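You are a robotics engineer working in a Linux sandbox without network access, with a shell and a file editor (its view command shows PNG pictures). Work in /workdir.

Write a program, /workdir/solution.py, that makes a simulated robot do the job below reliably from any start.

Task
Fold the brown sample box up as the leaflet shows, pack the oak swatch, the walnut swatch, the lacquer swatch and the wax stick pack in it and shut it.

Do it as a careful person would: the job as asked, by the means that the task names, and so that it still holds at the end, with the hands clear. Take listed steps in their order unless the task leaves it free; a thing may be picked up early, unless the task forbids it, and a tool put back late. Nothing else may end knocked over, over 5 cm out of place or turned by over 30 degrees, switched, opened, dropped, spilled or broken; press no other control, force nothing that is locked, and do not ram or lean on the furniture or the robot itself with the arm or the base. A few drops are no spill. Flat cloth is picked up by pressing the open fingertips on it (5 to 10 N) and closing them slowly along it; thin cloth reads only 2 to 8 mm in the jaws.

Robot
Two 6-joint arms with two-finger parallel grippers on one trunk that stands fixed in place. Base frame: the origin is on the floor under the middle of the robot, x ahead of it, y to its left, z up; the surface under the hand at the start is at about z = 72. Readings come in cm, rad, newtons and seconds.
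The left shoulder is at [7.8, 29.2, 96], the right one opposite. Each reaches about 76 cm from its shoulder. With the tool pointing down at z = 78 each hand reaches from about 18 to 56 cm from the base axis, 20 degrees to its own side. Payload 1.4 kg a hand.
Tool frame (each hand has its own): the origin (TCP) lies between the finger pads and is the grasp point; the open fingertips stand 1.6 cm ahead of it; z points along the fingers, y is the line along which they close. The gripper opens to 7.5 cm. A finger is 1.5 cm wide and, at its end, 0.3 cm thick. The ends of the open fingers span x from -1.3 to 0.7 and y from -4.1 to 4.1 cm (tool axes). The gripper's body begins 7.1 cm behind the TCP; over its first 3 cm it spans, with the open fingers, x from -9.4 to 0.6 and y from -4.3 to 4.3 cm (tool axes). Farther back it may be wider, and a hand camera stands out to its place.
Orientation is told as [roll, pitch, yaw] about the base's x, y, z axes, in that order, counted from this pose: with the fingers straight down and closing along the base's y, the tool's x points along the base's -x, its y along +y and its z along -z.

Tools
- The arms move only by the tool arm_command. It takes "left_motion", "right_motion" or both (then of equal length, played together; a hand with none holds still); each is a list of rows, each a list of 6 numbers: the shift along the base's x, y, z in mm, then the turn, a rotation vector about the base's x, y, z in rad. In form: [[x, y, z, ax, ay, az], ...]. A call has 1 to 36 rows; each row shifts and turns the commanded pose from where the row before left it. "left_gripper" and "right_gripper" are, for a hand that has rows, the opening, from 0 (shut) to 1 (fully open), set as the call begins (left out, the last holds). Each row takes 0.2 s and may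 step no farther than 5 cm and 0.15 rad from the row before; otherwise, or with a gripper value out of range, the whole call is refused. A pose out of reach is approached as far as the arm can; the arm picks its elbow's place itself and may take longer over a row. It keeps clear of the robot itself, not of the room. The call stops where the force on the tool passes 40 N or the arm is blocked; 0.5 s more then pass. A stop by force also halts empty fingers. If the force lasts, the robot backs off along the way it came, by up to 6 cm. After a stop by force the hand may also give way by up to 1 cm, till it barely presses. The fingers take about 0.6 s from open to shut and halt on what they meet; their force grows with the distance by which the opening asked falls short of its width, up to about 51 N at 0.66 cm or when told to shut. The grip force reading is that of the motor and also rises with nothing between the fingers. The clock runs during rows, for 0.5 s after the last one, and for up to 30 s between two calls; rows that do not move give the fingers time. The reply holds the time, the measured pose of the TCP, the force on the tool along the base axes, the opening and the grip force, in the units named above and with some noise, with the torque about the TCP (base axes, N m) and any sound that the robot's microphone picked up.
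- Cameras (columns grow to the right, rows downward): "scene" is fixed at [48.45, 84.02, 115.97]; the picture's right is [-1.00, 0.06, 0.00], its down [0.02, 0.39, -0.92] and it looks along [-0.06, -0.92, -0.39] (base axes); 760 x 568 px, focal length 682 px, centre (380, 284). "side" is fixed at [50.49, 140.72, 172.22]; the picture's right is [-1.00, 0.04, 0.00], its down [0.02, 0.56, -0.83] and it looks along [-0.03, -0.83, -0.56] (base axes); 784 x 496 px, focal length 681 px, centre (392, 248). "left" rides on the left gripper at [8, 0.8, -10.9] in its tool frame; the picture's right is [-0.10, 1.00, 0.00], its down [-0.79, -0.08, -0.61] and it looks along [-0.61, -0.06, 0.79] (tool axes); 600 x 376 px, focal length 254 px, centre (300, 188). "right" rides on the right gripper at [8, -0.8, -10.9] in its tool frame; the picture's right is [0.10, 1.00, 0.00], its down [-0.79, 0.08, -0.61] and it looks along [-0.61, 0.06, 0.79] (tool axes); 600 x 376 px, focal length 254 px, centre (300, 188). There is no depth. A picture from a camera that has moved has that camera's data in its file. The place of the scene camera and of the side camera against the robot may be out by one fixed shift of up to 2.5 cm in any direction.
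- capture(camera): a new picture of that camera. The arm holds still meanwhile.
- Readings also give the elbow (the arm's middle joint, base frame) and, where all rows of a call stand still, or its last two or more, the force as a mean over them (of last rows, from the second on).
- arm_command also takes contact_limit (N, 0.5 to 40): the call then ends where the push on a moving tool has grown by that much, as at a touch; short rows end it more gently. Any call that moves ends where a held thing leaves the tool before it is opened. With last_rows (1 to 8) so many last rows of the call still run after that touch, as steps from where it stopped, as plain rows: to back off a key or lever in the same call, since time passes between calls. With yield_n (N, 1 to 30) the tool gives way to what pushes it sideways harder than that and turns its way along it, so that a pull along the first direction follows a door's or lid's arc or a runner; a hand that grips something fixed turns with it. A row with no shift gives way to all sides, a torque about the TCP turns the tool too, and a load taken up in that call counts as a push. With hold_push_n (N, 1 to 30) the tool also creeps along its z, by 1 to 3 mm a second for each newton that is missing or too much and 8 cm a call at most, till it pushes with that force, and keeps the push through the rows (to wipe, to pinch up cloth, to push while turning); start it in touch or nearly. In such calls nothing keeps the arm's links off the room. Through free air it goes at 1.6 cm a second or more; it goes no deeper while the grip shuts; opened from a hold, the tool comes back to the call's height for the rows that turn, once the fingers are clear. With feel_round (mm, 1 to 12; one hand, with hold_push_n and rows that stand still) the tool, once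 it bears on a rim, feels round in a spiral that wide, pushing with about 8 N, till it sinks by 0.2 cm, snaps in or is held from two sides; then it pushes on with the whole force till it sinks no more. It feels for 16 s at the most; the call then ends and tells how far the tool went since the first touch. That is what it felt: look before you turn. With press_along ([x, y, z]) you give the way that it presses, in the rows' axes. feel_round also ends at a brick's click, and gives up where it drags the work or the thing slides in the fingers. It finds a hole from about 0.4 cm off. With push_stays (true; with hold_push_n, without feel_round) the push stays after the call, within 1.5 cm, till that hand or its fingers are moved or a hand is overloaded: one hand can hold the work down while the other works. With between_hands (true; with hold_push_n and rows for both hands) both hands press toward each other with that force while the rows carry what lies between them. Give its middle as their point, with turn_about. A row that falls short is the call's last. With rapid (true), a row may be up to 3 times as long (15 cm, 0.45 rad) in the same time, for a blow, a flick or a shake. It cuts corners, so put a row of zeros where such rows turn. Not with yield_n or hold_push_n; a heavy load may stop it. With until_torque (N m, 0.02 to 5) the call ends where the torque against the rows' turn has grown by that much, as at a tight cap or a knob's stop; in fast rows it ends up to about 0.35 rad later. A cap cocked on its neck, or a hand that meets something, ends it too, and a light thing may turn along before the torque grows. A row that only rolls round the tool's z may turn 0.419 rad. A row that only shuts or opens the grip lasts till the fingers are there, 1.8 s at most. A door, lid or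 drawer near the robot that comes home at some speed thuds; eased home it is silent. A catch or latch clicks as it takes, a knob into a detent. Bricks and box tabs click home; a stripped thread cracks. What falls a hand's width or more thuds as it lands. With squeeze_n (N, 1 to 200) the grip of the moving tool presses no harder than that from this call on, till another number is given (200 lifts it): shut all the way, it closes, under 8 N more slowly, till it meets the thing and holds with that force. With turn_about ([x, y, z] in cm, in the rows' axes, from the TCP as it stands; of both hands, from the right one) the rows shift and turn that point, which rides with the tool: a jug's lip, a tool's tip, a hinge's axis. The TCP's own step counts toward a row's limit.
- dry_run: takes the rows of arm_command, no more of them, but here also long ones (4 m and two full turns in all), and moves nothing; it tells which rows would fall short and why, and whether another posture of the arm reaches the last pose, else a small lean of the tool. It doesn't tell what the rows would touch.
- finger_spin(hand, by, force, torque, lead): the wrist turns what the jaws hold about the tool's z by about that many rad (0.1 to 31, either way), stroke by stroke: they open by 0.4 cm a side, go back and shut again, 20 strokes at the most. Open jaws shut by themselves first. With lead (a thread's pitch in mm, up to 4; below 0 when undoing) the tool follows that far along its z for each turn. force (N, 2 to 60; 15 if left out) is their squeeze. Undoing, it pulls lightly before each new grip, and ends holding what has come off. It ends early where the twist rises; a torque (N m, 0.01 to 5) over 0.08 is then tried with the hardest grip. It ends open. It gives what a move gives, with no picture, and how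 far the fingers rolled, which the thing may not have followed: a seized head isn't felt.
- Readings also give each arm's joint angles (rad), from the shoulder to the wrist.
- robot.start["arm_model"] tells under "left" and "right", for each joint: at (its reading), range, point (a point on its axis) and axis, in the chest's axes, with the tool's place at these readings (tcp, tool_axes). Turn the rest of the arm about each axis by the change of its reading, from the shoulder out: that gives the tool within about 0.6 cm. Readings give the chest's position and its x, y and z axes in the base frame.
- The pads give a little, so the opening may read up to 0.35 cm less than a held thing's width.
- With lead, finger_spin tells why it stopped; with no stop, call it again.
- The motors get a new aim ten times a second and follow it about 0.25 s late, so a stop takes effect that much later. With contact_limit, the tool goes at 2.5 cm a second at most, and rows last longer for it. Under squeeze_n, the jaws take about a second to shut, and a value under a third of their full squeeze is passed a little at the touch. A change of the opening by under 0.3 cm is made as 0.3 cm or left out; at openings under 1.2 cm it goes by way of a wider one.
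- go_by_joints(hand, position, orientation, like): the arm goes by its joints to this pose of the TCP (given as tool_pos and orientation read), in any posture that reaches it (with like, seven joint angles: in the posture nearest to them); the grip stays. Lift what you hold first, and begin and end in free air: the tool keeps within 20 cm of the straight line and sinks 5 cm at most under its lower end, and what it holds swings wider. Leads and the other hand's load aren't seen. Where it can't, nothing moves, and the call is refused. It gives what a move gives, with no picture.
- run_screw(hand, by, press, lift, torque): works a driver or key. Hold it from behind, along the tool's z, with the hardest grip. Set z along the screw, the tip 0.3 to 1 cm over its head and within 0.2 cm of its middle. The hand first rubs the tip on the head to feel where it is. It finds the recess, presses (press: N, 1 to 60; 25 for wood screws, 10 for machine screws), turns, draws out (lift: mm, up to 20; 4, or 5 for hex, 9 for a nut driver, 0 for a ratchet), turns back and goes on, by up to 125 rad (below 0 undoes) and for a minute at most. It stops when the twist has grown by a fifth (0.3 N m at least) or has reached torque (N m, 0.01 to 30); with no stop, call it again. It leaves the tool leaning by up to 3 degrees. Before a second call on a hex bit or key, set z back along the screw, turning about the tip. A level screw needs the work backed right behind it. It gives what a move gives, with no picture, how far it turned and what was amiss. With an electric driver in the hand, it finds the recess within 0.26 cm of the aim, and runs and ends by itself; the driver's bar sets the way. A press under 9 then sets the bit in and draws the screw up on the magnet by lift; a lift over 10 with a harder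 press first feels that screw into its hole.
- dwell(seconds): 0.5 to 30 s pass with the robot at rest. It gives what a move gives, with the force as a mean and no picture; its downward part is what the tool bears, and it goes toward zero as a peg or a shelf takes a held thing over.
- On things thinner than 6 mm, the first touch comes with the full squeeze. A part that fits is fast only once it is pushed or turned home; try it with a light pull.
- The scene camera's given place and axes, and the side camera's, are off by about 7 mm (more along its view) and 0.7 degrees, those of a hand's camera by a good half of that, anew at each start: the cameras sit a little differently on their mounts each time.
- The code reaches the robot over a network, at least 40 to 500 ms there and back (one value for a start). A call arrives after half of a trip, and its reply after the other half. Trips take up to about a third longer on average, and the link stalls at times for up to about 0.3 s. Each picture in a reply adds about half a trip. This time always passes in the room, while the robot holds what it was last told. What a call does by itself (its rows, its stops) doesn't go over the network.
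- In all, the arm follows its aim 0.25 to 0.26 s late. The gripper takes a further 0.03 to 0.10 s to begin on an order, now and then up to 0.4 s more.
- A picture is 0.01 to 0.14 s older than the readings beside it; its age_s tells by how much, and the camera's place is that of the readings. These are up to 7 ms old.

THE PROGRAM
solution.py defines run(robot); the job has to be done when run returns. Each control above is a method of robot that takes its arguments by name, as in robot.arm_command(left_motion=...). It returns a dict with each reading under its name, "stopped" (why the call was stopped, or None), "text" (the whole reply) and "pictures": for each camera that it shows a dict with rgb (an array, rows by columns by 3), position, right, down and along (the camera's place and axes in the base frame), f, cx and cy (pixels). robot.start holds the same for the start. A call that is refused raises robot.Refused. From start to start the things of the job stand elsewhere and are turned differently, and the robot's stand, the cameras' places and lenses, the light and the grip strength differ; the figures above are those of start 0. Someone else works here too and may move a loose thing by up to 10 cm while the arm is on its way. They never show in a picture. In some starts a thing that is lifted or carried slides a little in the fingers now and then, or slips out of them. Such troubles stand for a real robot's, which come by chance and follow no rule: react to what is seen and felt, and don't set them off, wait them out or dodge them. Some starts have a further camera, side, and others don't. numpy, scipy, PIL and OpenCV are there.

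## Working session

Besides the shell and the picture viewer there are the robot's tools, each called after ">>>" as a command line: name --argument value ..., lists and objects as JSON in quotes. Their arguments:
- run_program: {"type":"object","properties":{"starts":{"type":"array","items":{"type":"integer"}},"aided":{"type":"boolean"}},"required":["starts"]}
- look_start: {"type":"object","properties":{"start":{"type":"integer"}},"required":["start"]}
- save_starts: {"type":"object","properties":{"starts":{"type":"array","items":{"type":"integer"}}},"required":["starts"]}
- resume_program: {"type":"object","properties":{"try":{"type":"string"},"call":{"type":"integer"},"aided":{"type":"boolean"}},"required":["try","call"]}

Start 0 reads:
t: 0.0
left_tool_pos: [28.32, 17.76, 100.8]
left_orientation: [-0.008, -0.002, 0.0]
left_contact_force: [-0.1, 0.5, -1.0]
left_wrist_torque: [0.02, 0.02, 0.01]
left_gripper_width: 7.5
left_grasp_force: 0.1
left_joint angles: [0.426, 0.082, 0.0, 1.628, 1.426, 1.564, 0.426]
left_elbow: [9.8, 28.3, 122.3]
right_tool_pos: [25.89, -8.49, 100.91]
right_orientation: [0.0, 0.005, 0.002]
right_contact_force: [-0.5, 0.0, -0.5]
right_wrist_torque: [0.02, -0.04, -0.03]
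right_gripper_width: 7.5
right_grasp_force: 0.1
right_joint angles: [0.723, 0.209, 0.0, 1.478, 1.457, 1.567, 0.721]
right_elbow: [11.59, -24.98, 121.81]
chest position: [0.01, -0.0, 95.99]
chest axes: [[1.0, 0.0, 0.0], [0.0, 1.0, 0.0], [0.0, 0.0, 1.0]]
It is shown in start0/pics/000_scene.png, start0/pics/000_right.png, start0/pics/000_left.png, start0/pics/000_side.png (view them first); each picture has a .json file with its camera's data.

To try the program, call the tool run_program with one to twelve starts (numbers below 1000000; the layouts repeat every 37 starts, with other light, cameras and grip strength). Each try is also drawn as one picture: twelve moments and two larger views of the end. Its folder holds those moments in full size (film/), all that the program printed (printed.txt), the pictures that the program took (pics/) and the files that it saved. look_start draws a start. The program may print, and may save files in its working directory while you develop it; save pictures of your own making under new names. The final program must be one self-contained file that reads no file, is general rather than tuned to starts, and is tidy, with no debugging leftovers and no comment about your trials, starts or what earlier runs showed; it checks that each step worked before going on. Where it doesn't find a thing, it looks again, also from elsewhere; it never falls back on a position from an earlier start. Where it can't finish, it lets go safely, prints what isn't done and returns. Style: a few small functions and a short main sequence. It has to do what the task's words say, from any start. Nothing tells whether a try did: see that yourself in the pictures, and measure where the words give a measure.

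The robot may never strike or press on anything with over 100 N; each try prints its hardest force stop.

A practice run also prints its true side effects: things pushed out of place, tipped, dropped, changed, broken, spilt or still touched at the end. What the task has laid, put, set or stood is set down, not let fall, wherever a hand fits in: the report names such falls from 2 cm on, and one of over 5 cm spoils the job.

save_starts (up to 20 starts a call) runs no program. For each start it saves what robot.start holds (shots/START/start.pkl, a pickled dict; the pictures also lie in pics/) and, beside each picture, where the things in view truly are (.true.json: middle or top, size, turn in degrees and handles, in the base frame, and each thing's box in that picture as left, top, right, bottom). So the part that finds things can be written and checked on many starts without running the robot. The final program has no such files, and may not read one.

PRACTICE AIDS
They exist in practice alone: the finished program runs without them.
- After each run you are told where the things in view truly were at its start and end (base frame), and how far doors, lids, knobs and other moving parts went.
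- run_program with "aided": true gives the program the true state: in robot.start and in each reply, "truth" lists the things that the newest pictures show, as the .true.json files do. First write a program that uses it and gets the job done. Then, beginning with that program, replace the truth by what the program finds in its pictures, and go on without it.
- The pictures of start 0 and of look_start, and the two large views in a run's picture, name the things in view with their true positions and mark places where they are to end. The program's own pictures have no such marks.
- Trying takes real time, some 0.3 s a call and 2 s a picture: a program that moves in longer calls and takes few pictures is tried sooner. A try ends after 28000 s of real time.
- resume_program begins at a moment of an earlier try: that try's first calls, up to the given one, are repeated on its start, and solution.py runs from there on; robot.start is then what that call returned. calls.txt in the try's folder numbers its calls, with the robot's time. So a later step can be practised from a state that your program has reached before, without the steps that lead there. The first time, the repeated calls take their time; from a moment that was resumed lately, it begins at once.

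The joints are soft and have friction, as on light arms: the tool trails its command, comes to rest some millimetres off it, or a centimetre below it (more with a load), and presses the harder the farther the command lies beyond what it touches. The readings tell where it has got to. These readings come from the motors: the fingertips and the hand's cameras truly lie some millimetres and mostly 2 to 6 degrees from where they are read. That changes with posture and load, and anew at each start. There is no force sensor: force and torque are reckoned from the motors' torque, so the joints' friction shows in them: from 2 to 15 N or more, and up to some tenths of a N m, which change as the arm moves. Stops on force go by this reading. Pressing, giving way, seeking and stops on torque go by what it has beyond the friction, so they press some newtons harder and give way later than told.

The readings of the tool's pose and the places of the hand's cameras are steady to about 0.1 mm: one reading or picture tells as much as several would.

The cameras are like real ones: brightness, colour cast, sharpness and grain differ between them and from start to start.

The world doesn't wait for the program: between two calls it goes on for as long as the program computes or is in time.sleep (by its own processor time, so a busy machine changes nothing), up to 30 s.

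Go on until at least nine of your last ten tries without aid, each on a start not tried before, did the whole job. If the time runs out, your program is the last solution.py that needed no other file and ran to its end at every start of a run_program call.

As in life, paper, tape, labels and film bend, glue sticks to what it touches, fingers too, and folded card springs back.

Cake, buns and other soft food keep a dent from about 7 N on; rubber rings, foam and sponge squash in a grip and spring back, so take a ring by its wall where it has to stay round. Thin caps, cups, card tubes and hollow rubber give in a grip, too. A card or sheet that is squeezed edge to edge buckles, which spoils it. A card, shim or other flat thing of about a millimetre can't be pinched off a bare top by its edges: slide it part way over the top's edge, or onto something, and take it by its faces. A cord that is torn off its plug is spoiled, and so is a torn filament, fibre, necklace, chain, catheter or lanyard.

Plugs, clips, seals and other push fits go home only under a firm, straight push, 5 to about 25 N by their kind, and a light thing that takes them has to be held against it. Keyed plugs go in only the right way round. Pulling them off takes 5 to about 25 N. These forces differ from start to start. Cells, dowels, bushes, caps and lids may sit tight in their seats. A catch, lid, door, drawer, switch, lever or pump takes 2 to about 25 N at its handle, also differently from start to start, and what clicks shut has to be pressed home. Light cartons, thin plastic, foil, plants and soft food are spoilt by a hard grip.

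```bash
cd /workdir; ls -laR . | head -50; cat start0/pics/*.json; nproc; free -g; python3 --version
```

```text
.:
total 16
drwxr-xr-x  4 agent agent 4096 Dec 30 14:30 .
drwxr-xr-x 22 root  root  4096 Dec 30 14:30 ..
drwxr-xr-x  2 agent agent 4096 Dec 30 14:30 pics
drwxr-xr-x  3 agent agent 4096 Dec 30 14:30 start0

./pics:
total 8
drwxr-xr-x 2 agent agent 4096 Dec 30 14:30 .
drwxr-xr-x 4 agent agent 4096 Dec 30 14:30 ..

./start0:
total 12
drwxr-xr-x 3 agent agent 4096 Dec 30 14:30 .
drwxr-xr-x 4 agent agent 4096 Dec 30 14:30 ..
drwxr-xr-x 2 agent agent 4096 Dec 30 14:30 pics

./start0/pics:
total 1880
drwxr-xr-x 2 agent agent   4096 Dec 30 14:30 .
drwxr-xr-x 3 agent agent   4096 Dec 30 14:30 ..
-rw-r--r-- 1 agent agent    197 Jan  1  1970 000_left.json
-rw-r--r-- 1 agent agent 350514 Jan  1  1970 000_left.png
-rw-r--r-- 1 agent agent    194 Jan  1  1970 000_right.json
-rw-r--r-- 1 agent agent 362041 Jan  1  1970 000_right.png
-rw-r--r-- 1 agent agent    196 Jan  1  1970 000_scene.json
-rw-r--r-- 1 agent agent 610320 Jan  1  1970 000_scene.png
-rw-r--r-- 1 agent agent    196 Jan  1  1970 000_side.json
-rw-r--r-- 1 agent agent 567351 Jan  1  1970 000_side.png
{"position": [20.26, 18.67, 111.71], "right": [0.0978, 0.9952, -0.0096], "down": [0.7859, -0.0713, 0.6142], "along": [0.6106, -0.0676, -0.789], "f": 254.2, "cx": 300.0, "cy": 188.0, "age_s": 0.024}{"position": [17.95, -9.27, 111.78], "right": [-0.0984, 0.9952, 0.0004], "down": [0.7902, 0.0779, 0.6079], "along": [0.605, 0.0602, -0.794], "f": 254.2, "cx": 300.0, "cy": 188.0, "age_s": 0.022}{"position": [48.45, 84.02, 115.97], "right": [-0.9981, 0.0624, 0.0], "down": [0.0246, 0.3929, -0.9193], "along": [-0.0573, -0.9175, -0.3937], "f": 681.8, "cx": 380.0, "cy": 284.0, "age_s": 0.108}{"position": [50.49, 140.72, 172.22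], "right": [-0.9993, 0.038, 0.0], "down": [0.0211, 0.5557, -0.8311], "along": [-0.0316, -0.8305, -0.5561], "f": 681.4, "cx": 392.0, "cy": 248.0, "age_s": 0.072}2
               total        used        free      shared  buff/cache   available
Mem:               3           0           3           0           0           3
Swap:              0           0           0
Python 3.13.15
```

View /workdir/start0/pics/000_scene.png

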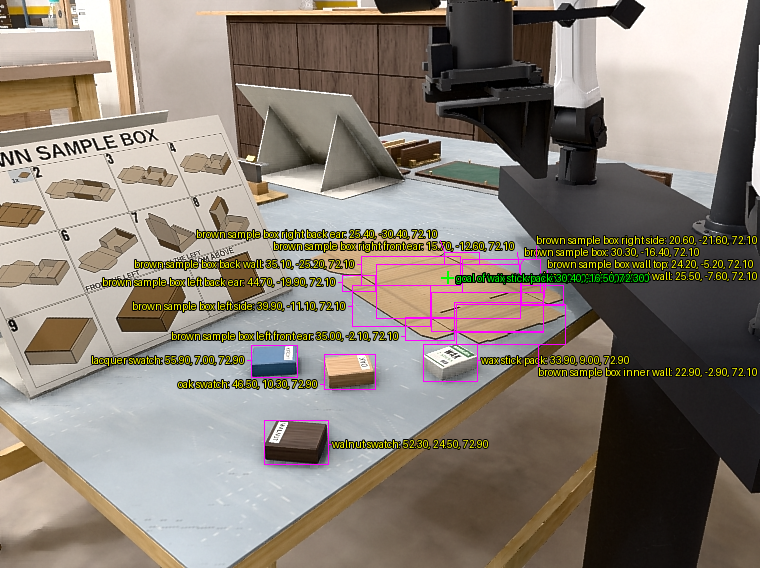

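View /workdir/start0/pics/000_right.png

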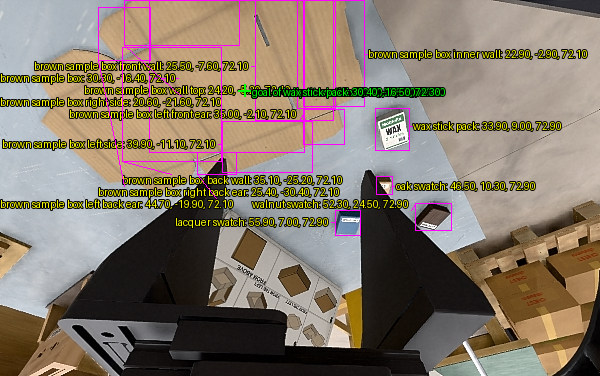

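View /workdir/start0/pics/000_left.png

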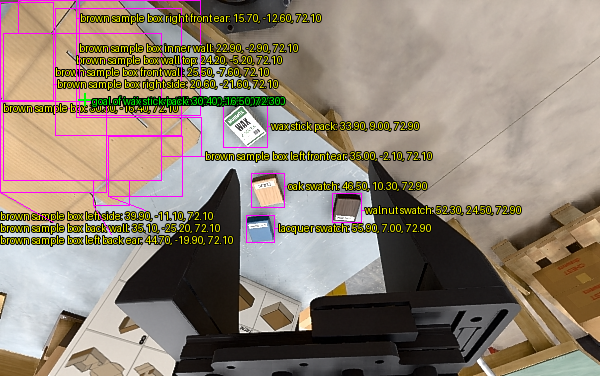

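View /workdir/start0/pics/000_side.png

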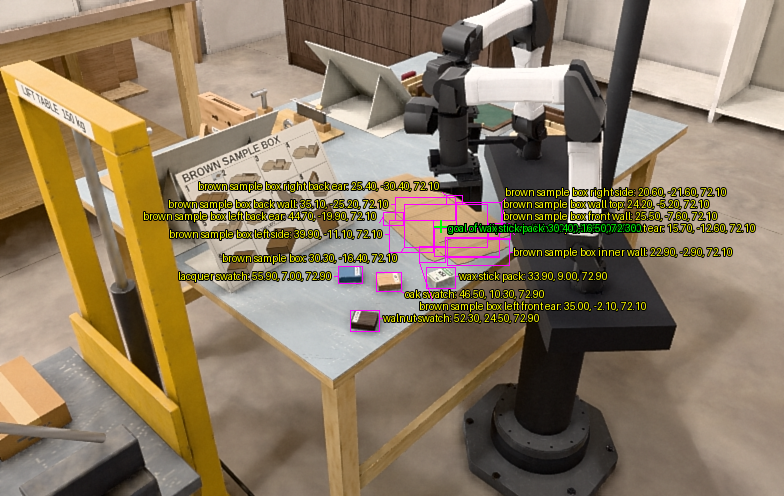

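>>> save_starts --starts '[0,1,2,3,4,5,6,7,8,9,10,11,12,13,14,15,16,17,18,19]'

```text
shots/0: start.pkl, pics/000_scene.true.json, pics/000_right.true.json, pics/000_left.true.json, pics/000_side.true.json
shots/1: start.pkl, pics/000_scene.true.json, pics/000_right.true.json, pics/000_left.true.json, pics/000_side.true.json
shots/2: start.pkl, pics/000_scene.true.json, pics/000_right.true.json, pics/000_left.true.json, pics/000_side.true.json
shots/3: start.pkl, pics/000_scene.true.json, pics/000_right.true.json, pics/000_left.true.json, pics/000_side.true.json
shots/4: start.pkl, pics/000_scene.true.json, pics/000_right.true.json, pics/000_left.true.json, pics/000_side.true.json
shots/5: start.pkl, pics/000_scene.true.json, pics/000_right.true.json, pics/000_left.true.json, pics/000_side.true.json
shots/6: start.pkl, pics/000_scene.true.json, pics/000_right.true.json, pics/000_left.true.json, pics/000_side.true.json
shots/7: start.pkl, pics/000_scene.true.json, pics/000_right.true.json, pics/000_left.true.json, pics/000_side.true.json
shots/8: start.pkl, pics/000_scene.true.json, pics/000_right.true.json, pics/000_left.true.json, pics/000_side.true.json
shots/9: start.pkl, pics/000_scene.true.json, pics/000_right.true.json, pics/000_left.true.json, pics/000_side.true.json
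shots/10: start.pkl, pics/000_scene.true.json, pics/000_right.true.json, pics/000_left.true.json, pics/000_side.true.json
shots/11: start.pkl, pics/000_scene.true.json, pics/000_right.true.json, pics/000_left.true.json, pics/000_side.true.json
shots/12: start.pkl, pics/000_scene.true.json, pics/000_right.true.json, pics/000_left.true.json, pics/000_side.true.json
shots/13: start.pkl, pics/000_scene.true.json, pics/000_right.true.json, pics/000_left.true.json, pics/000_side.true.json
shots/14: start.pkl, pics/000_scene.true.json, pics/000_right.true.json, pics/000_left.true.json, pics/000_side.true.json
shots/15: start.pkl, pics/000_scene.true.json, pics/000_right.true.json, pics/000_left.true.json, pics/000_side.true.json
shots/16: start.pkl, pics/000_scene.true.json, pics/000_right.true.json, pics/000_left.true.json, pics/000_side.true.json
shots/17: start.pkl, pics/000_scene.true.json, pics/000_right.true.json, pics/000_left.true.json, pics/000_side.true.json
shots/18: start.pkl, pics/000_scene.true.json, pics/000_right.true.json, pics/000_left.true.json, pics/000_side.true.json
shots/19: start.pkl, pics/000_scene.true.json, pics/000_right.true.json, pics/000_left.true.json, pics/000_side.true.json
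```

>>> save_starts --starts '[20,21,22,23,24,25,26,27,28,29,30,31,32,33,34,35,36]'

```text
shots/20: start.pkl, pics/000_scene.true.json, pics/000_right.true.json, pics/000_left.true.json, pics/000_side.true.json
shots/21: start.pkl, pics/000_scene.true.json, pics/000_right.true.json, pics/000_left.true.json, pics/000_side.true.json
shots/22: start.pkl, pics/000_scene.true.json, pics/000_right.true.json, pics/000_left.true.json, pics/000_side.true.json
shots/23: start.pkl, pics/000_scene.true.json, pics/000_right.true.json, pics/000_left.true.json, pics/000_side.true.json
shots/24: start.pkl, pics/000_scene.true.json, pics/000_right.true.json, pics/000_left.true.json, pics/000_side.true.json
shots/25: start.pkl, pics/000_scene.true.json, pics/000_right.true.json, pics/000_left.true.json, pics/000_side.true.json
shots/26: start.pkl, pics/000_scene.true.json, pics/000_right.true.json, pics/000_left.true.json, pics/000_side.true.json
shots/27: start.pkl, pics/000_scene.true.json, pics/000_right.true.json, pics/000_left.true.json, pics/000_side.true.json
shots/28: start.pkl, pics/000_scene.true.json, pics/000_right.true.json, pics/000_left.true.json, pics/000_side.true.json
shots/29: start.pkl, pics/000_scene.true.json, pics/000_right.true.json, pics/000_left.true.json, pics/000_side.true.json
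shots/30: start.pkl, pics/000_scene.true.json, pics/000_right.true.json, pics/000_left.true.json, pics/000_side.true.json
shots/31: start.pkl, pics/000_scene.true.json, pics/000_right.true.json, pics/000_left.true.json, pics/000_side.true.json
shots/32: start.pkl, pics/000_scene.true.json, pics/000_right.true.json, pics/000_left.true.json, pics/000_side.true.json
shots/33: start.pkl, pics/000_scene.true.json, pics/000_right.true.json, pics/000_left.true.json, pics/000_side.true.json
shots/34: start.pkl, pics/000_scene.true.json, pics/000_right.true.json, pics/000_left.true.json, pics/000_side.true.json
shots/35: start.pkl, pics/000_scene.true.json, pics/000_right.true.json, pics/000_left.true.json, pics/000_side.true.json
shots/36: start.pkl, pics/000_scene.true.json, pics/000_right.true.json, pics/000_left.true.json, pics/000_side.true.json
```

```bash
cd /workdir; ls shots/0 shots/0/pics; python3 -c "
import json,pickle
d=json.load(open('shots/0/pics/000_scene.true.json'))
print(type(d))
for t in (d if isinstance(d,list) else d.items()): print(t)
s=pickle.load(open('shots/0/start.pkl','rb'))
for k,v in s.items():
    if k!='pictures': print(k, repr(v)[:2500])
print({k:(list(v.keys())) for k,v in s['pictures'].items()})
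"; pip list 2>/dev/null
```

```text
shots/0:
pics
start.pkl

shots/0/pics:
000_left.json
000_left.png
000_left.true.json
000_right.json
000_right.png
000_right.true.json
000_scene.json
000_scene.png
000_scene.true.json
000_side.json
000_side.png
000_side.true.json
<class 'dict'>
('time_s', 0.0)
('things', [{'name': 'brown sample box', 'centre': [30.3, -16.4, 72.1], 'size': [17.3, 15.3, 0.3], 'yaw': -151.0, 'tilt': 0, 'foot_top_z': [72.0, 72.3], 'box': [376, 264, 520, 318]}, {'name': 'oak swatch', 'centre': [46.5, 10.3, 72.9], 'size': [4.5, 5.5, 1.9], 'yaw': -82.0, 'tilt': 0, 'foot_top_z': [72.0, 73.9], 'box': [324, 354, 375, 389]}, {'name': 'brown sample box inside', 'top': [30.4, -16.5, 72.3], 'size': [14.6, 11.6], 'yaw': -151.0}, {'name': 'walnut swatch', 'centre': [52.3, 24.5, 72.9], 'size': [4.5, 5.5, 1.9], 'yaw': 78.0, 'tilt': 0, 'foot_top_z': [72.0, 73.9], 'box': [264, 420, 328, 464]}, {'name': 'lacquer swatch', 'centre': [55.9, 7.0, 72.9], 'size': [4.5, 5.5, 1.9], 'yaw': -88.0, 'tilt': 0, 'foot_top_z': [72.0, 73.9], 'box': [251, 345, 297, 377]}, {'name': 'wax stick pack', 'centre': [33.9, 9.0, 72.9], 'size': [4.0, 5.6, 1.8], 'yaw': 120.0, 'tilt': 0, 'foot_top_z': [72.0, 73.8], 'box': [423, 344, 477, 381]}, {'name': 'brown sample box front wall', 'centre': [25.5, -7.6, 72.1], 'moves': 'turns', 'axis': [0.88, 0.48, 0.0], 'pivot': [26.6, -9.6, 72.1], 'now': -0.0, 'shut_open': [90.0, 0.0], 'box': [431, 292, 543, 331]}, {'name': 'brown sample box wall top', 'centre': [24.2, -5.2, 72.1], 'moves': 'turns', 'axis': [0.88, 0.48, 0.0], 'pivot': [24.4, -5.5, 72.1], 'now': -0.0, 'shut_open': [90.0, 0.0], 'box': [454, 302, 543, 332]}, {'name': 'brown sample box inner wall', 'centre': [22.9, -2.9, 72.1], 'handles': [[22.2, -1.5, 72.1]], 'moves': 'turns', 'axis': [0.88, 0.48, 0.0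], 'pivot': [24.0, -4.9, 72.1], 'now': 0.0, 'shut_open': [90.0, 0.0], 'box': [456, 304, 565, 344]}, {'name': 'brown sample box right front ear', 'centre': [15.7, -12.6, 72.1], 'handles': [[15.0, -10.4, 72.1]], 'moves': 'turns', 'axis': [0.88, 0.48, 0.0], 'pivot': [17.0, -15.2, 72.1], 'now': -0.0, 'shut_open': [90.0, 0.0], 'box': [521, 285, 563, 305]}, {'name': 'brown sample box left front ear', 'centre': [35.0, -2.1, 72.1], 'handles': [[33.1, -0.6, 72.1]], 'moves': 'turns', 'axis': [0.88, 0.48, 0.0], 'pivot': [36.5, -4.6, 72.1], 'now': -0.0, 'shut_open': [90.0, 0.0], 'box': [405, 317, 454, 340]}, {'name': 'brown sample box right side', 'centre': [20.6, -21.6, 72.1], 'moves': 'turns', 'axis': [-0.48, 0.88, 0.0], 'pivot': [22.7, -20.5, 72.1], 'now': 0.0, 'shut_open': [90.0, 0.0], 'box': [462, 259, 540, 292]}, {'name': 'brown sample box left side', 'centre': [39.9, -11.1, 72.1], 'moves': 'turns', 'axis': [0.48, -0.88, 0.0], 'pivot': [37.9, -12.2, 72.1], 'now': 0.0, 'shut_open': [90.0, 0.0], 'box': [352, 285, 430, 326]}, {'name': 'brown sample box back wall', 'centre': [35.1, -25.2, 72.1], 'moves': 'turns', 'axis': [-0.88, -0.48, 0.0], 'pivot': [33.9, -23.1, 72.1], 'now': -0.0, 'shut_open': [90.0, 0.0], 'box': [361, 256, 460, 285]}, {'name': 'brown sample box right back ear', 'centre': [25.4, -30.4, 72.1], 'handles': [[26.7, -31.9, 72.1]], 'moves': 'turns', 'axis': [-0.88, -0.48, 0.0], 'pivot': [24.0, -28.1, 72.1], 'now': 0.0, 'shut_open': [90.0, 0.0], 'box': [444, 252, 479, 264]}, {'name': 'brown sample box left back ear', 'centre': [44.7, -19.9, 72.1], 'handles': [[44.8, -22.1, 72.1]], 'moves': 'turns', 'axis': [-0.88, -0.48, 0.0], 'pivot': [43.5, -17.5, 72.1], 'now': 0.0, 'shut_open': [90.0, 0.0], 'box': [342, 275, 375, 291]}])
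stopped None
text 't: 0.0\nleft_tool_pos: [28.32, 17.76, 100.8]\nleft_orientation: [-0.008, -0.002, 0.0]\nleft_contact_force: [-0.1, 0.5, -1.0]\nleft_wrist_torque: [0.02, 0.02, 0.01]\nleft_gripper_width: 7.5\nleft_grasp_force: 0.1\nleft_joint angles: [0.426, 0.082, 0.0, 1.628, 1.426, 1.564, 0.426]\nleft_elbow: [9.8, 28.3, 122.3]\nright_tool_pos: [25.89, -8.49, 100.91]\nright_orientation: [0.0, 0.005, 0.002]\nright_contact_force: [-0.5, 0.0, -0.5]\nright_wrist_torque: [0.02, -0.04, -0.03]\nright_gripper_width: 7.5\nright_grasp_force: 0.1\nright_joint angles: [0.723, 0.209, 0.0, 1.478, 1.457, 1.567, 0.721]\nright_elbow: [11.59, -24.98, 121.81]\nchest position: [0.01, -0.0, 95.99]\nchest axes: [[1.0, 0.0, 0.0], [0.0, 1.0, 0.0], [0.0, 0.0, 1.0]]'
t 0.0
left_tool_pos [28.32, 17.76, 100.8]
left_orientation [-0.008, -0.002, 0.0]
left_contact_force [-0.1, 0.5, -1.0]
left_wrist_torque [0.02, 0.02, 0.01]
left_gripper_width 7.5
left_grasp_force 0.1
left_joint angles [0.426, 0.082, 0.0, 1.628, 1.426, 1.564, 0.426]
left_elbow [9.8, 28.3, 122.3]
right_tool_pos [25.89, -8.49, 100.91]
right_orientation [0.0, 0.005, 0.002]
right_contact_force [-0.5, 0.0, -0.5]
right_wrist_torque [0.02, -0.04, -0.03]
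right_gripper_width 7.5
right_grasp_force 0.1
right_joint angles [0.723, 0.209, 0.0, 1.478, 1.457, 1.567, 0.721]
right_elbow [11.59, -24.98, 121.81]
chest position [0.01, -0.0, 95.99]
chest axes [[1.0, 0.0, 0.0], [0.0, 1.0, 0.0], [0.0, 0.0, 1.0]]
arm_model {'left': {'at': [0.42534, 0.08186, 0.0, 1.62926, 1.42558, 1.56312, 0.42534], 'range': [[-2.58309, 3.01942], [-1.53589, 2.05949], [0.0, 0.0], [0.03491, 3.05433], [-1.53589, 1.53589], [0.03491, 3.10669], [-2.05949, 2.05949]], 'point': [[6.0, 30.0, -4.09], [7.82, 29.17, 0.0], [7.82, 29.17, 0.0], [9.79, 28.28, 26.31], [32.65, 17.93, 28.83], [36.28, 16.28, 21.45], [32.69, 17.88, 17.9]], 'axis': [[0.0, 0.0, -1.0], [0.4126, 0.9109, 0.0], [0.0, 0.0, 0.0], [0.4126, 0.9109, 0.0], [0.4126, 0.9109, 0.0], [0.9109, -0.4126, 0.005], [-0.0014, 0.009, 1.0]], 'slides': [False, False, False, False, False, False, False], 'tcp': [28.31, 17.76, 4.79], 'tool_axes': [[-1.0, 0.0, -0.0014], [0.0, 1.0, -0.009], [0.0014, -0.009, -1.0]]}, 'right': {'at': [0.72326, 0.21014, 0.0, 1.47847, 1.45648, 1.56678, 0.72169], 'range': [[-2.58309, 3.01942], [-1.53589, 2.05949], [0.0, 0.0], [0.03491, 3.05433], [-1.53589, 1.53589], [0.03491, 3.10669], [-2.05949, 2.05949]], 'point': [[6.0, -30.0, -4.09], [7.5, -28.67, 0.0], [7.5, -28.67, 0.0], [11.63, -25.03, 25.82], [30.39, -8.46, 28.9], [33.34, -5.86, 21.48], [30.36, -8.48, 17.97]], 'axis': [[0.0, 0.0, 1.0], [-0.6618, 0.7496, 0.0], [0.0, 0.0, 0.0], [-0.6618, 0.7496, 0.0], [-0.6618, 0.7496, 0.0], [-0.7496, -0.6618, 0.0036], [-0.0054, 0.0006, -1.0]], 'slides': [False, False, False, False, False, False, False], 'tcp': [25.89, -8.48, 4.89], 'tool_axes': [[-1.0, -0.0016, 0.0054], [-0.0016, 1.0, 0.0006], [-0.0054, 0.0006, -1.0]]}}
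{'scene': ['position', 'right', 'down', 'along', 'f', 'cx', 'cy', 'age_s', 'rgb'], 'right': ['position', 'right', 'down', 'along', 'f', 'cx', 'cy', 'age_s', 'rgb'], 'left': ['position', 'right', 'down', 'along', 'f', 'cx', 'cy', 'age_s', 'rgb'], 'side': ['position', 'right', 'down', 'along', 'f', 'cx', 'cy', 'age_s', 'rgb']}
```

```bash
cd /workdir; python3 -c "
import json,pickle,glob
for i in range(37):
    T={}
    for c in ['scene','side','left','right']:
        try:
            for t in json.load(open(f'shots/{i}/pics/000_{c}.true.json'))['things']: T[t['name']]=t
        except FileNotFoundError: pass
    s=pickle.load(open(f'shots/{i}/start.pkl','rb'))
    b=T['brown sample box']
    print(i,len(s['pictures']),b['centre'],b['size'],b['yaw'],'|',*[(n[:3],T[n]['centre'][:2],T[n]['yaw']) for n in ['oak swatch','walnut swatch','lacquer swatch','wax stick pack'] if n in T],len(T))
" | sed 's/, /,/g;s/[][()]//g' ; python3 -c "
import importlib
for m in ['numpy','scipy','cv2','PIL','matplotlib','mujoco','sklearn','torch','numba']:
    try: print(m, importlib.import_module(m).__version__)
    except Exception as e: print(m,'no')
"; which gcc g++ cc
```

```text
0 4 30.3,-16.4,72.1 17.3,15.3,0.3 -151.0 | 'oak',46.5,10.3,-82.0 'wal',52.3,24.5,78.0 'lac',55.9,7.0,-88.0 'wax',33.9,9.0,120.0 16
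1 4 34.5,-20.5,72.1 17.3,15.3,0.3 -125.0 | 'oak',60.4,4.7,-34.0 'wal',33.7,3.0,-25.0 'lac',47.8,-4.5,89.0 'wax',51.1,3.4,-147.0 16
2 4 41.5,-23.7,72.1 17.3,15.3,0.3 -161.0 | 'oak',59.1,-11.3,-165.0 'wal',51.6,2.6,-120.0 'lac',53.7,14.9,-144.0 'wax',69.0,4.1,-138.0 16
3 4 40.6,-13.2,72.1 17.3,15.3,0.3 -169.0 | 'oak',52.2,12.4,-77.0 'wal',67.7,2.5,32.0 'lac',61.1,-7.3,-154.0 'wax',74.2,13.6,-176.0 16
4 4 47.2,-16.2,72.1 17.3,15.3,0.3 -135.0 | 'oak',67.3,16.9,127.0 'wal',76.0,13.6,-105.0 'lac',65.3,1.6,-121.0 'wax',57.0,17.4,-14.0 16
5 4 50.5,-28.6,72.1 17.3,15.3,0.3 -138.0 | 'oak',49.5,0.0,42.0 'wal',59.4,9.2,-100.0 'lac',59.1,-2.7,119.0 'wax',45.1,6.7,152.0 16
6 4 41.7,-16.2,72.1 17.3,15.3,0.3 -112.0 | 'oak',34.0,10.8,131.0 'wal',49.8,22.9,145.0 'lac',47.8,4.9,121.0 'wax',59.3,-1.7,-31.0 16
7 4 41.5,-21.0,72.1 17.3,15.3,0.3 -70.0 | 'oak',33.2,4.2,159.0 'wal',52.3,11.4,175.0 'lac',55.3,19.8,-71.0 'wax',45.4,4.1,-176.0 16
8 4 33.8,-24.8,72.1 17.3,15.3,0.3 -122.0 | 'oak',51.4,5.6,78.0 'wal',70.4,5.6,103.0 'lac',45.9,-8.6,109.0 'wax',57.0,-13.6,79.0 16
9 4 44.5,-23.8,72.1 17.3,15.3,0.3 -134.0 | 'oak',55.6,8.6,-83.0 'wal',50.3,15.2,171.0 'lac',53.4,-2.0,-25.0 'wax',64.5,-3.8,-173.0 16
10 4 38.7,-21.9,72.1 17.3,15.3,0.3 -141.0 | 'oak',48.2,4.2,25.0 'wal',63.5,20.0,147.0 'lac',56.4,10.2,-109.0 'wax',66.4,11.2,49.0 16
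11 4 35.9,-15.6,72.1 17.3,15.3,0.3 -129.0 | 'oak',55.6,15.4,141.0 'wal',37.9,10.5,41.0 'lac',49.1,7.6,72.0 'wax',60.5,22.0,-80.0 16
12 4 37.8,-0.3,72.1 17.3,15.3,0.3 -144.0 | 'oak',77.6,22.1,-78.0 'wal',65.1,11.2,-116.0 'lac',56.1,17.3,179.0 'wax',66.0,25.2,15.0 16
13 4 42.1,-23.3,72.1 17.3,15.3,0.3 -103.0 | 'oak',39.7,21.0,63.0 'wal',37.2,9.8,-93.0 'lac',46.6,8.5,3.0 'wax',58.3,-0.6,82.0 16
14 4 31.0,-10.3,72.1 17.3,15.3,0.3 -123.0 | 'oak',47.3,14.5,-117.0 'wal',70.9,6.3,88.0 'lac',62.2,13.4,18.0 'wax',60.4,2.1,-70.0 16
15 4 45.5,-16.6,72.1 17.3,15.3,0.3 -168.0 | 'oak',64.7,23.5,68.0 'wal',54.2,18.9,-109.0 'lac',55.1,6.3,128.0 'wax',74.2,14.2,-158.0 16
16 4 37.1,-3.8,72.1 17.3,15.3,0.3 -167.0 | 'oak',54.3,10.6,41.0 'wal',66.1,14.1,90.0 'lac',61.3,21.5,-136.0 'wax',58.9,1.5,-69.0 16
17 4 38.3,-12.4,72.1 17.3,15.3,0.3 -134.0 | 'oak',55.4,20.8,96.0 'wal',44.4,15.7,167.0 'lac',75.2,20.5,99.0 'wax',66.4,8.3,107.0 16
18 4 37.6,-3.4,72.1 17.3,15.3,0.3 -148.0 | 'oak',53.1,14.7,-69.0 'wal',68.5,11.1,131.0 'lac',60.2,1.2,14.0 'wax',62.6,22.3,113.0 16
19 4 28.6,-22.7,72.1 17.3,15.3,0.3 -129.0 | 'oak',58.4,15.4,102.0 'wal',55.0,-14.6,-79.0 'lac',68.1,7.2,-81.0 'wax',55.7,-2.6,106.0 16
20 4 38.6,-18.7,72.1 17.3,15.3,0.3 -139.0 | 'oak',55.1,-1.4,-137.0 'wal',56.9,12.7,-49.0 'lac',45.2,5.6,-92.0 'wax',37.2,10.5,-3.0 16
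21 4 30.1,-9.6,72.1 17.3,15.3,0.3 -147.0 | 'oak',44.0,15.5,46.0 'wal',55.6,-6.4,57.0 'lac',59.4,15.0,-126.0 'wax',50.7,10.9,6.0 16
22 4 38.3,-11.7,72.1 17.3,15.3,0.3 -155.0 | 'oak',46.8,19.5,-75.0 'wal',57.7,21.5,-71.0 'lac',54.5,8.6,-1.0 'wax',65.0,3.3,-169.0 16
23 4 35.5,-26.7,72.1 17.3,15.3,0.3 -140.0 | 'oak',52.5,-17.0,-156.0 'wal',44.7,-8.5,70.0 'lac',35.8,-1.7,132.0 'wax',65.8,-6.0,31.0 16
24 4 43.6,-15.6,72.1 17.3,15.3,0.3 -94.0 | 'oak',43.8,9.6,98.0 'wal',40.1,18.7,8.0 'lac',55.9,10.4,109.0 'wax',32.8,5.0,-145.0 16
25 4 38.5,-23.6,72.1 17.3,15.3,0.3 -118.0 | 'oak',51.7,6.4,62.0 'wal',33.9,13.8,46.0 'lac',52.2,18.8,88.0 'wax',32.9,1.0,118.0 16
26 4 29.7,-8.4,72.1 17.3,15.3,0.3 -135.0 | 'oak',48.1,9.2,-93.0 'wal',57.9,14.3,62.0 'lac',61.7,-5.4,161.0 'wax',68.8,4.9,45.0 16
27 4 36.2,-17.4,72.1 17.3,15.3,0.3 -157.0 | 'oak',42.9,3.5,79.0 'wal',56.0,0.5,122.0 'lac',50.1,25.0,30.0 'wax',55.5,15.9,177.0 16
28 4 27.6,-7.1,72.1 17.3,15.3,0.3 -150.0 | 'oak',62.3,23.0,4.0 'wal',50.1,-9.0,56.0 'lac',58.3,16.1,-131.0 'wax',46.9,13.9,-123.0 16
29 4 42.5,-19.9,72.1 17.3,15.3,0.3 -107.0 | 'oak',46.5,-1.3,-93.0 'wal',34.6,15.3,-128.0 'lac',31.1,1.8,124.0 'wax',44.9,18.4,-112.0 16
30 4 41.3,-22.1,72.1 17.3,15.3,0.3 -77.0 | 'oak',56.8,26.0,-101.0 'wal',36.2,-3.2,-152.0 'lac',49.3,12.1,69.0 'wax',43.9,4.3,-85.0 16
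31 4 35.1,0.8,72.1 17.3,15.3,0.3 -151.0 | 'oak',68.4,17.9,46.0 'wal',54.4,26.2,-107.0 'lac',55.7,10.9,-89.0 'wax',62.2,5.1,-43.0 16
32 4 45.1,-26.0,72.1 17.3,15.3,0.3 -107.0 | 'oak',45.2,-1.3,-173.0 'wal',63.0,-9.3,-103.0 'lac',56.1,12.0,113.0 'wax',53.2,22.3,-85.0 16
33 4 47.1,-24.4,72.1 17.3,15.3,0.3 -119.0 | 'oak',48.9,0.7,-6.0 'wal',34.5,16.0,-104.0 'lac',56.5,18.5,26.0 'wax',48.3,14.4,58.0 16
34 4 45.2,-12.7,72.1 17.3,15.3,0.3 -132.0 | 'oak',58.6,12.5,31.0 'wal',72.6,20.4,53.0 'lac',65.1,-4.2,175.0 'wax',71.1,5.6,-149.0 16
35 4 46.4,-17.5,72.1 17.3,15.3,0.3 -139.0 | 'oak',72.1,26.6,166.0 'wal',69.8,10.8,86.0 'lac',52.0,1.4,55.0 'wax',56.9,22.3,33.0 16
36 4 43.1,-22.5,72.1 17.3,15.3,0.3 -143.0 | 'oak',44.5,17.9,-96.0 'wal',51.9,10.8,41.0 'lac',48.1,0.5,4.0 'wax',59.2,14.0,-43.0 16
numpy 2.3.5
scipy 1.16.1
cv2 4.12.0
PIL 12.3.0
matplotlib no
mujoco 3.10.0
sklearn no
torch no
numba nowhich: no gcc in (/usr/local/sbin:/usr/local/bin:/usr/sbin:/usr/bin:/sbin:/bin)
which: no g++ in (/usr/local/sbin:/usr/local/bin:/usr/sbin:/usr/bin:/sbin:/bin)
which: no cc in (/usr/local/sbin:/usr/local/bin:/usr/sbin:/usr/bin:/sbin:/bin)
```

```bash
cd /workdir; python3 -c "
from PIL import Image
ims=[Image.open(f'shots/{i}/pics/000_scene.png').resize((475,355)) for i in range(12)]
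W=Image.new('RGB',(475*4,355*3))
for i,m in enumerate(ims): W.paste(m,(475*(i%4),355*(i//4)))
W.save('/tmp/m.png')
"
```

```text
(no output)
```

View /tmp/m.png

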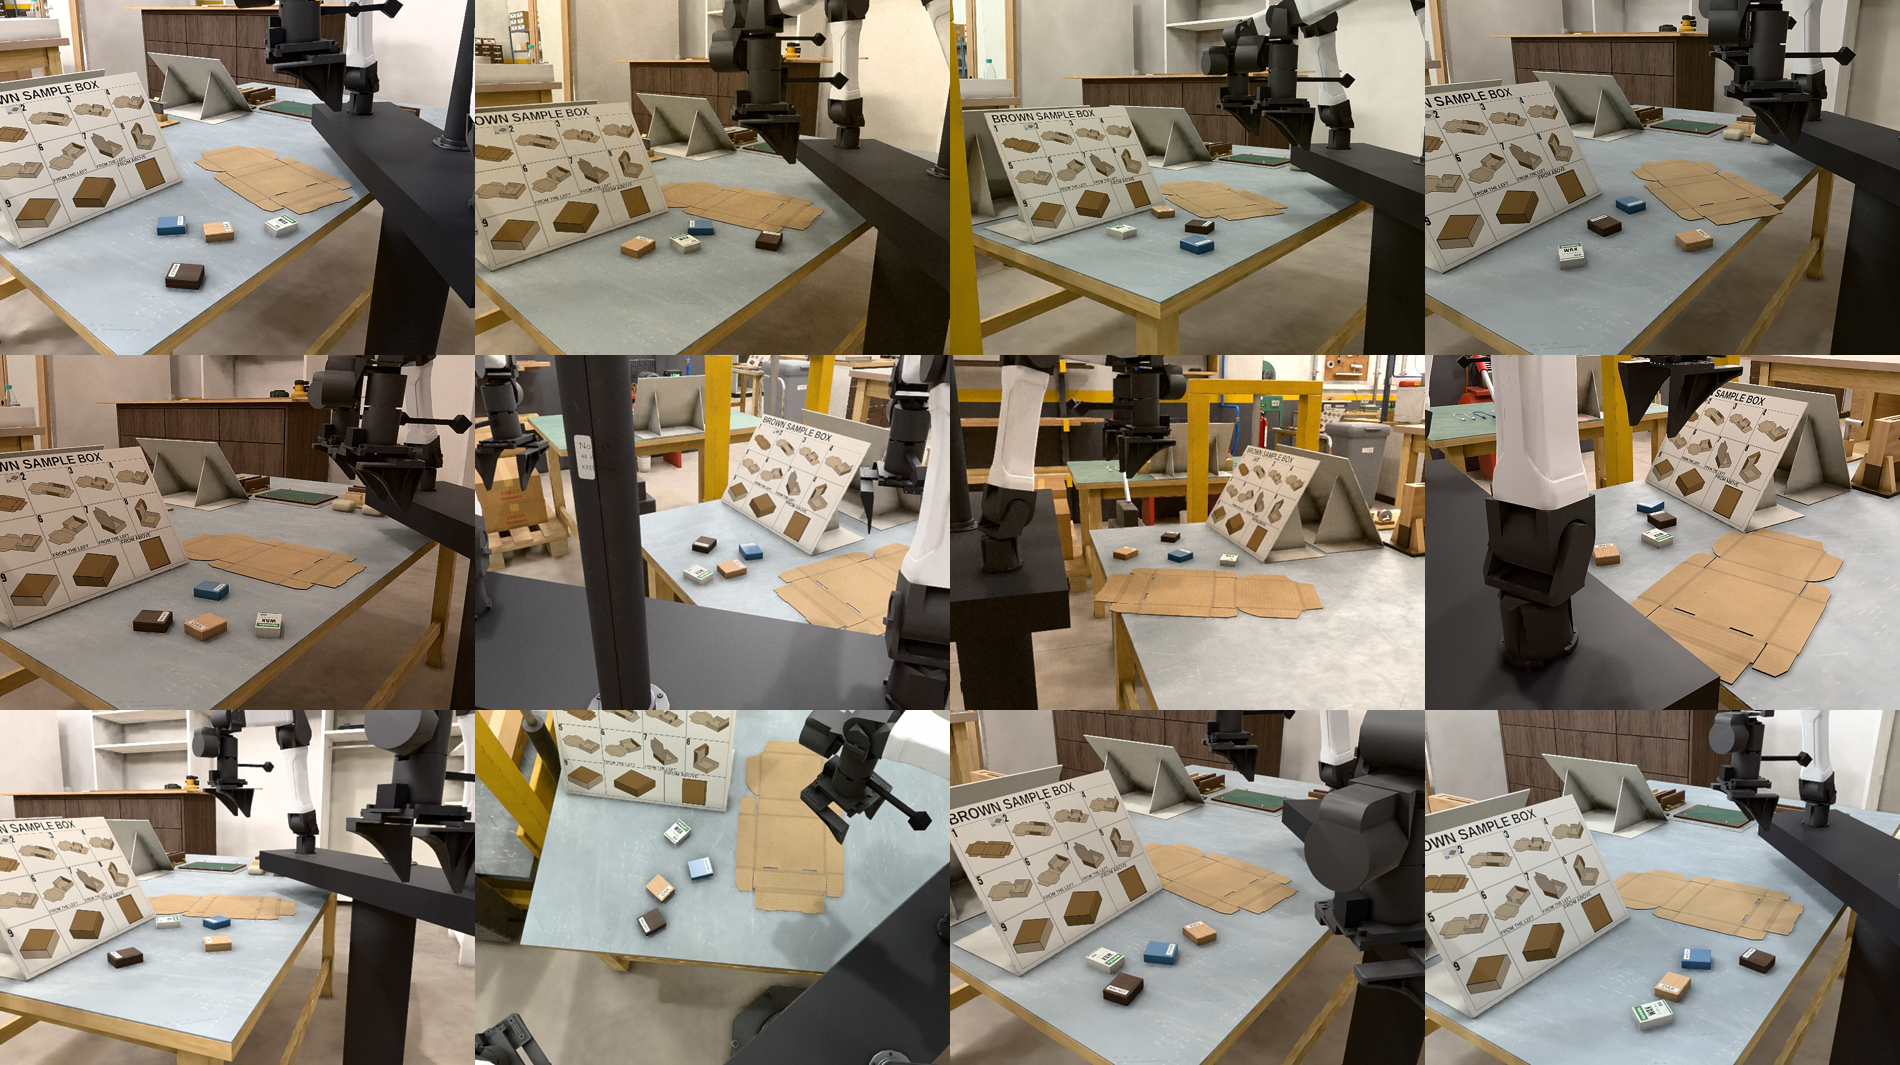

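```bash
cd /workdir; python3 -c "
from PIL import Image
ims=[Image.open(f'shots/{i}/pics/000_scene.png').resize((304,227)) for i in range(12,37)]
W=Image.new('RGB',(304*5,227*5))
for i,m in enumerate(ims): W.paste(m,(304*(i%5),227*(i//5)))
W.save('/tmp/m.png')
im=Image.open('shots/10/pics/000_scene.png').crop((0,90,360,430)).resize((1260,1190),Image.LANCZOS); im.save('/tmp/l.png')
"
```

```text
(no output)
```

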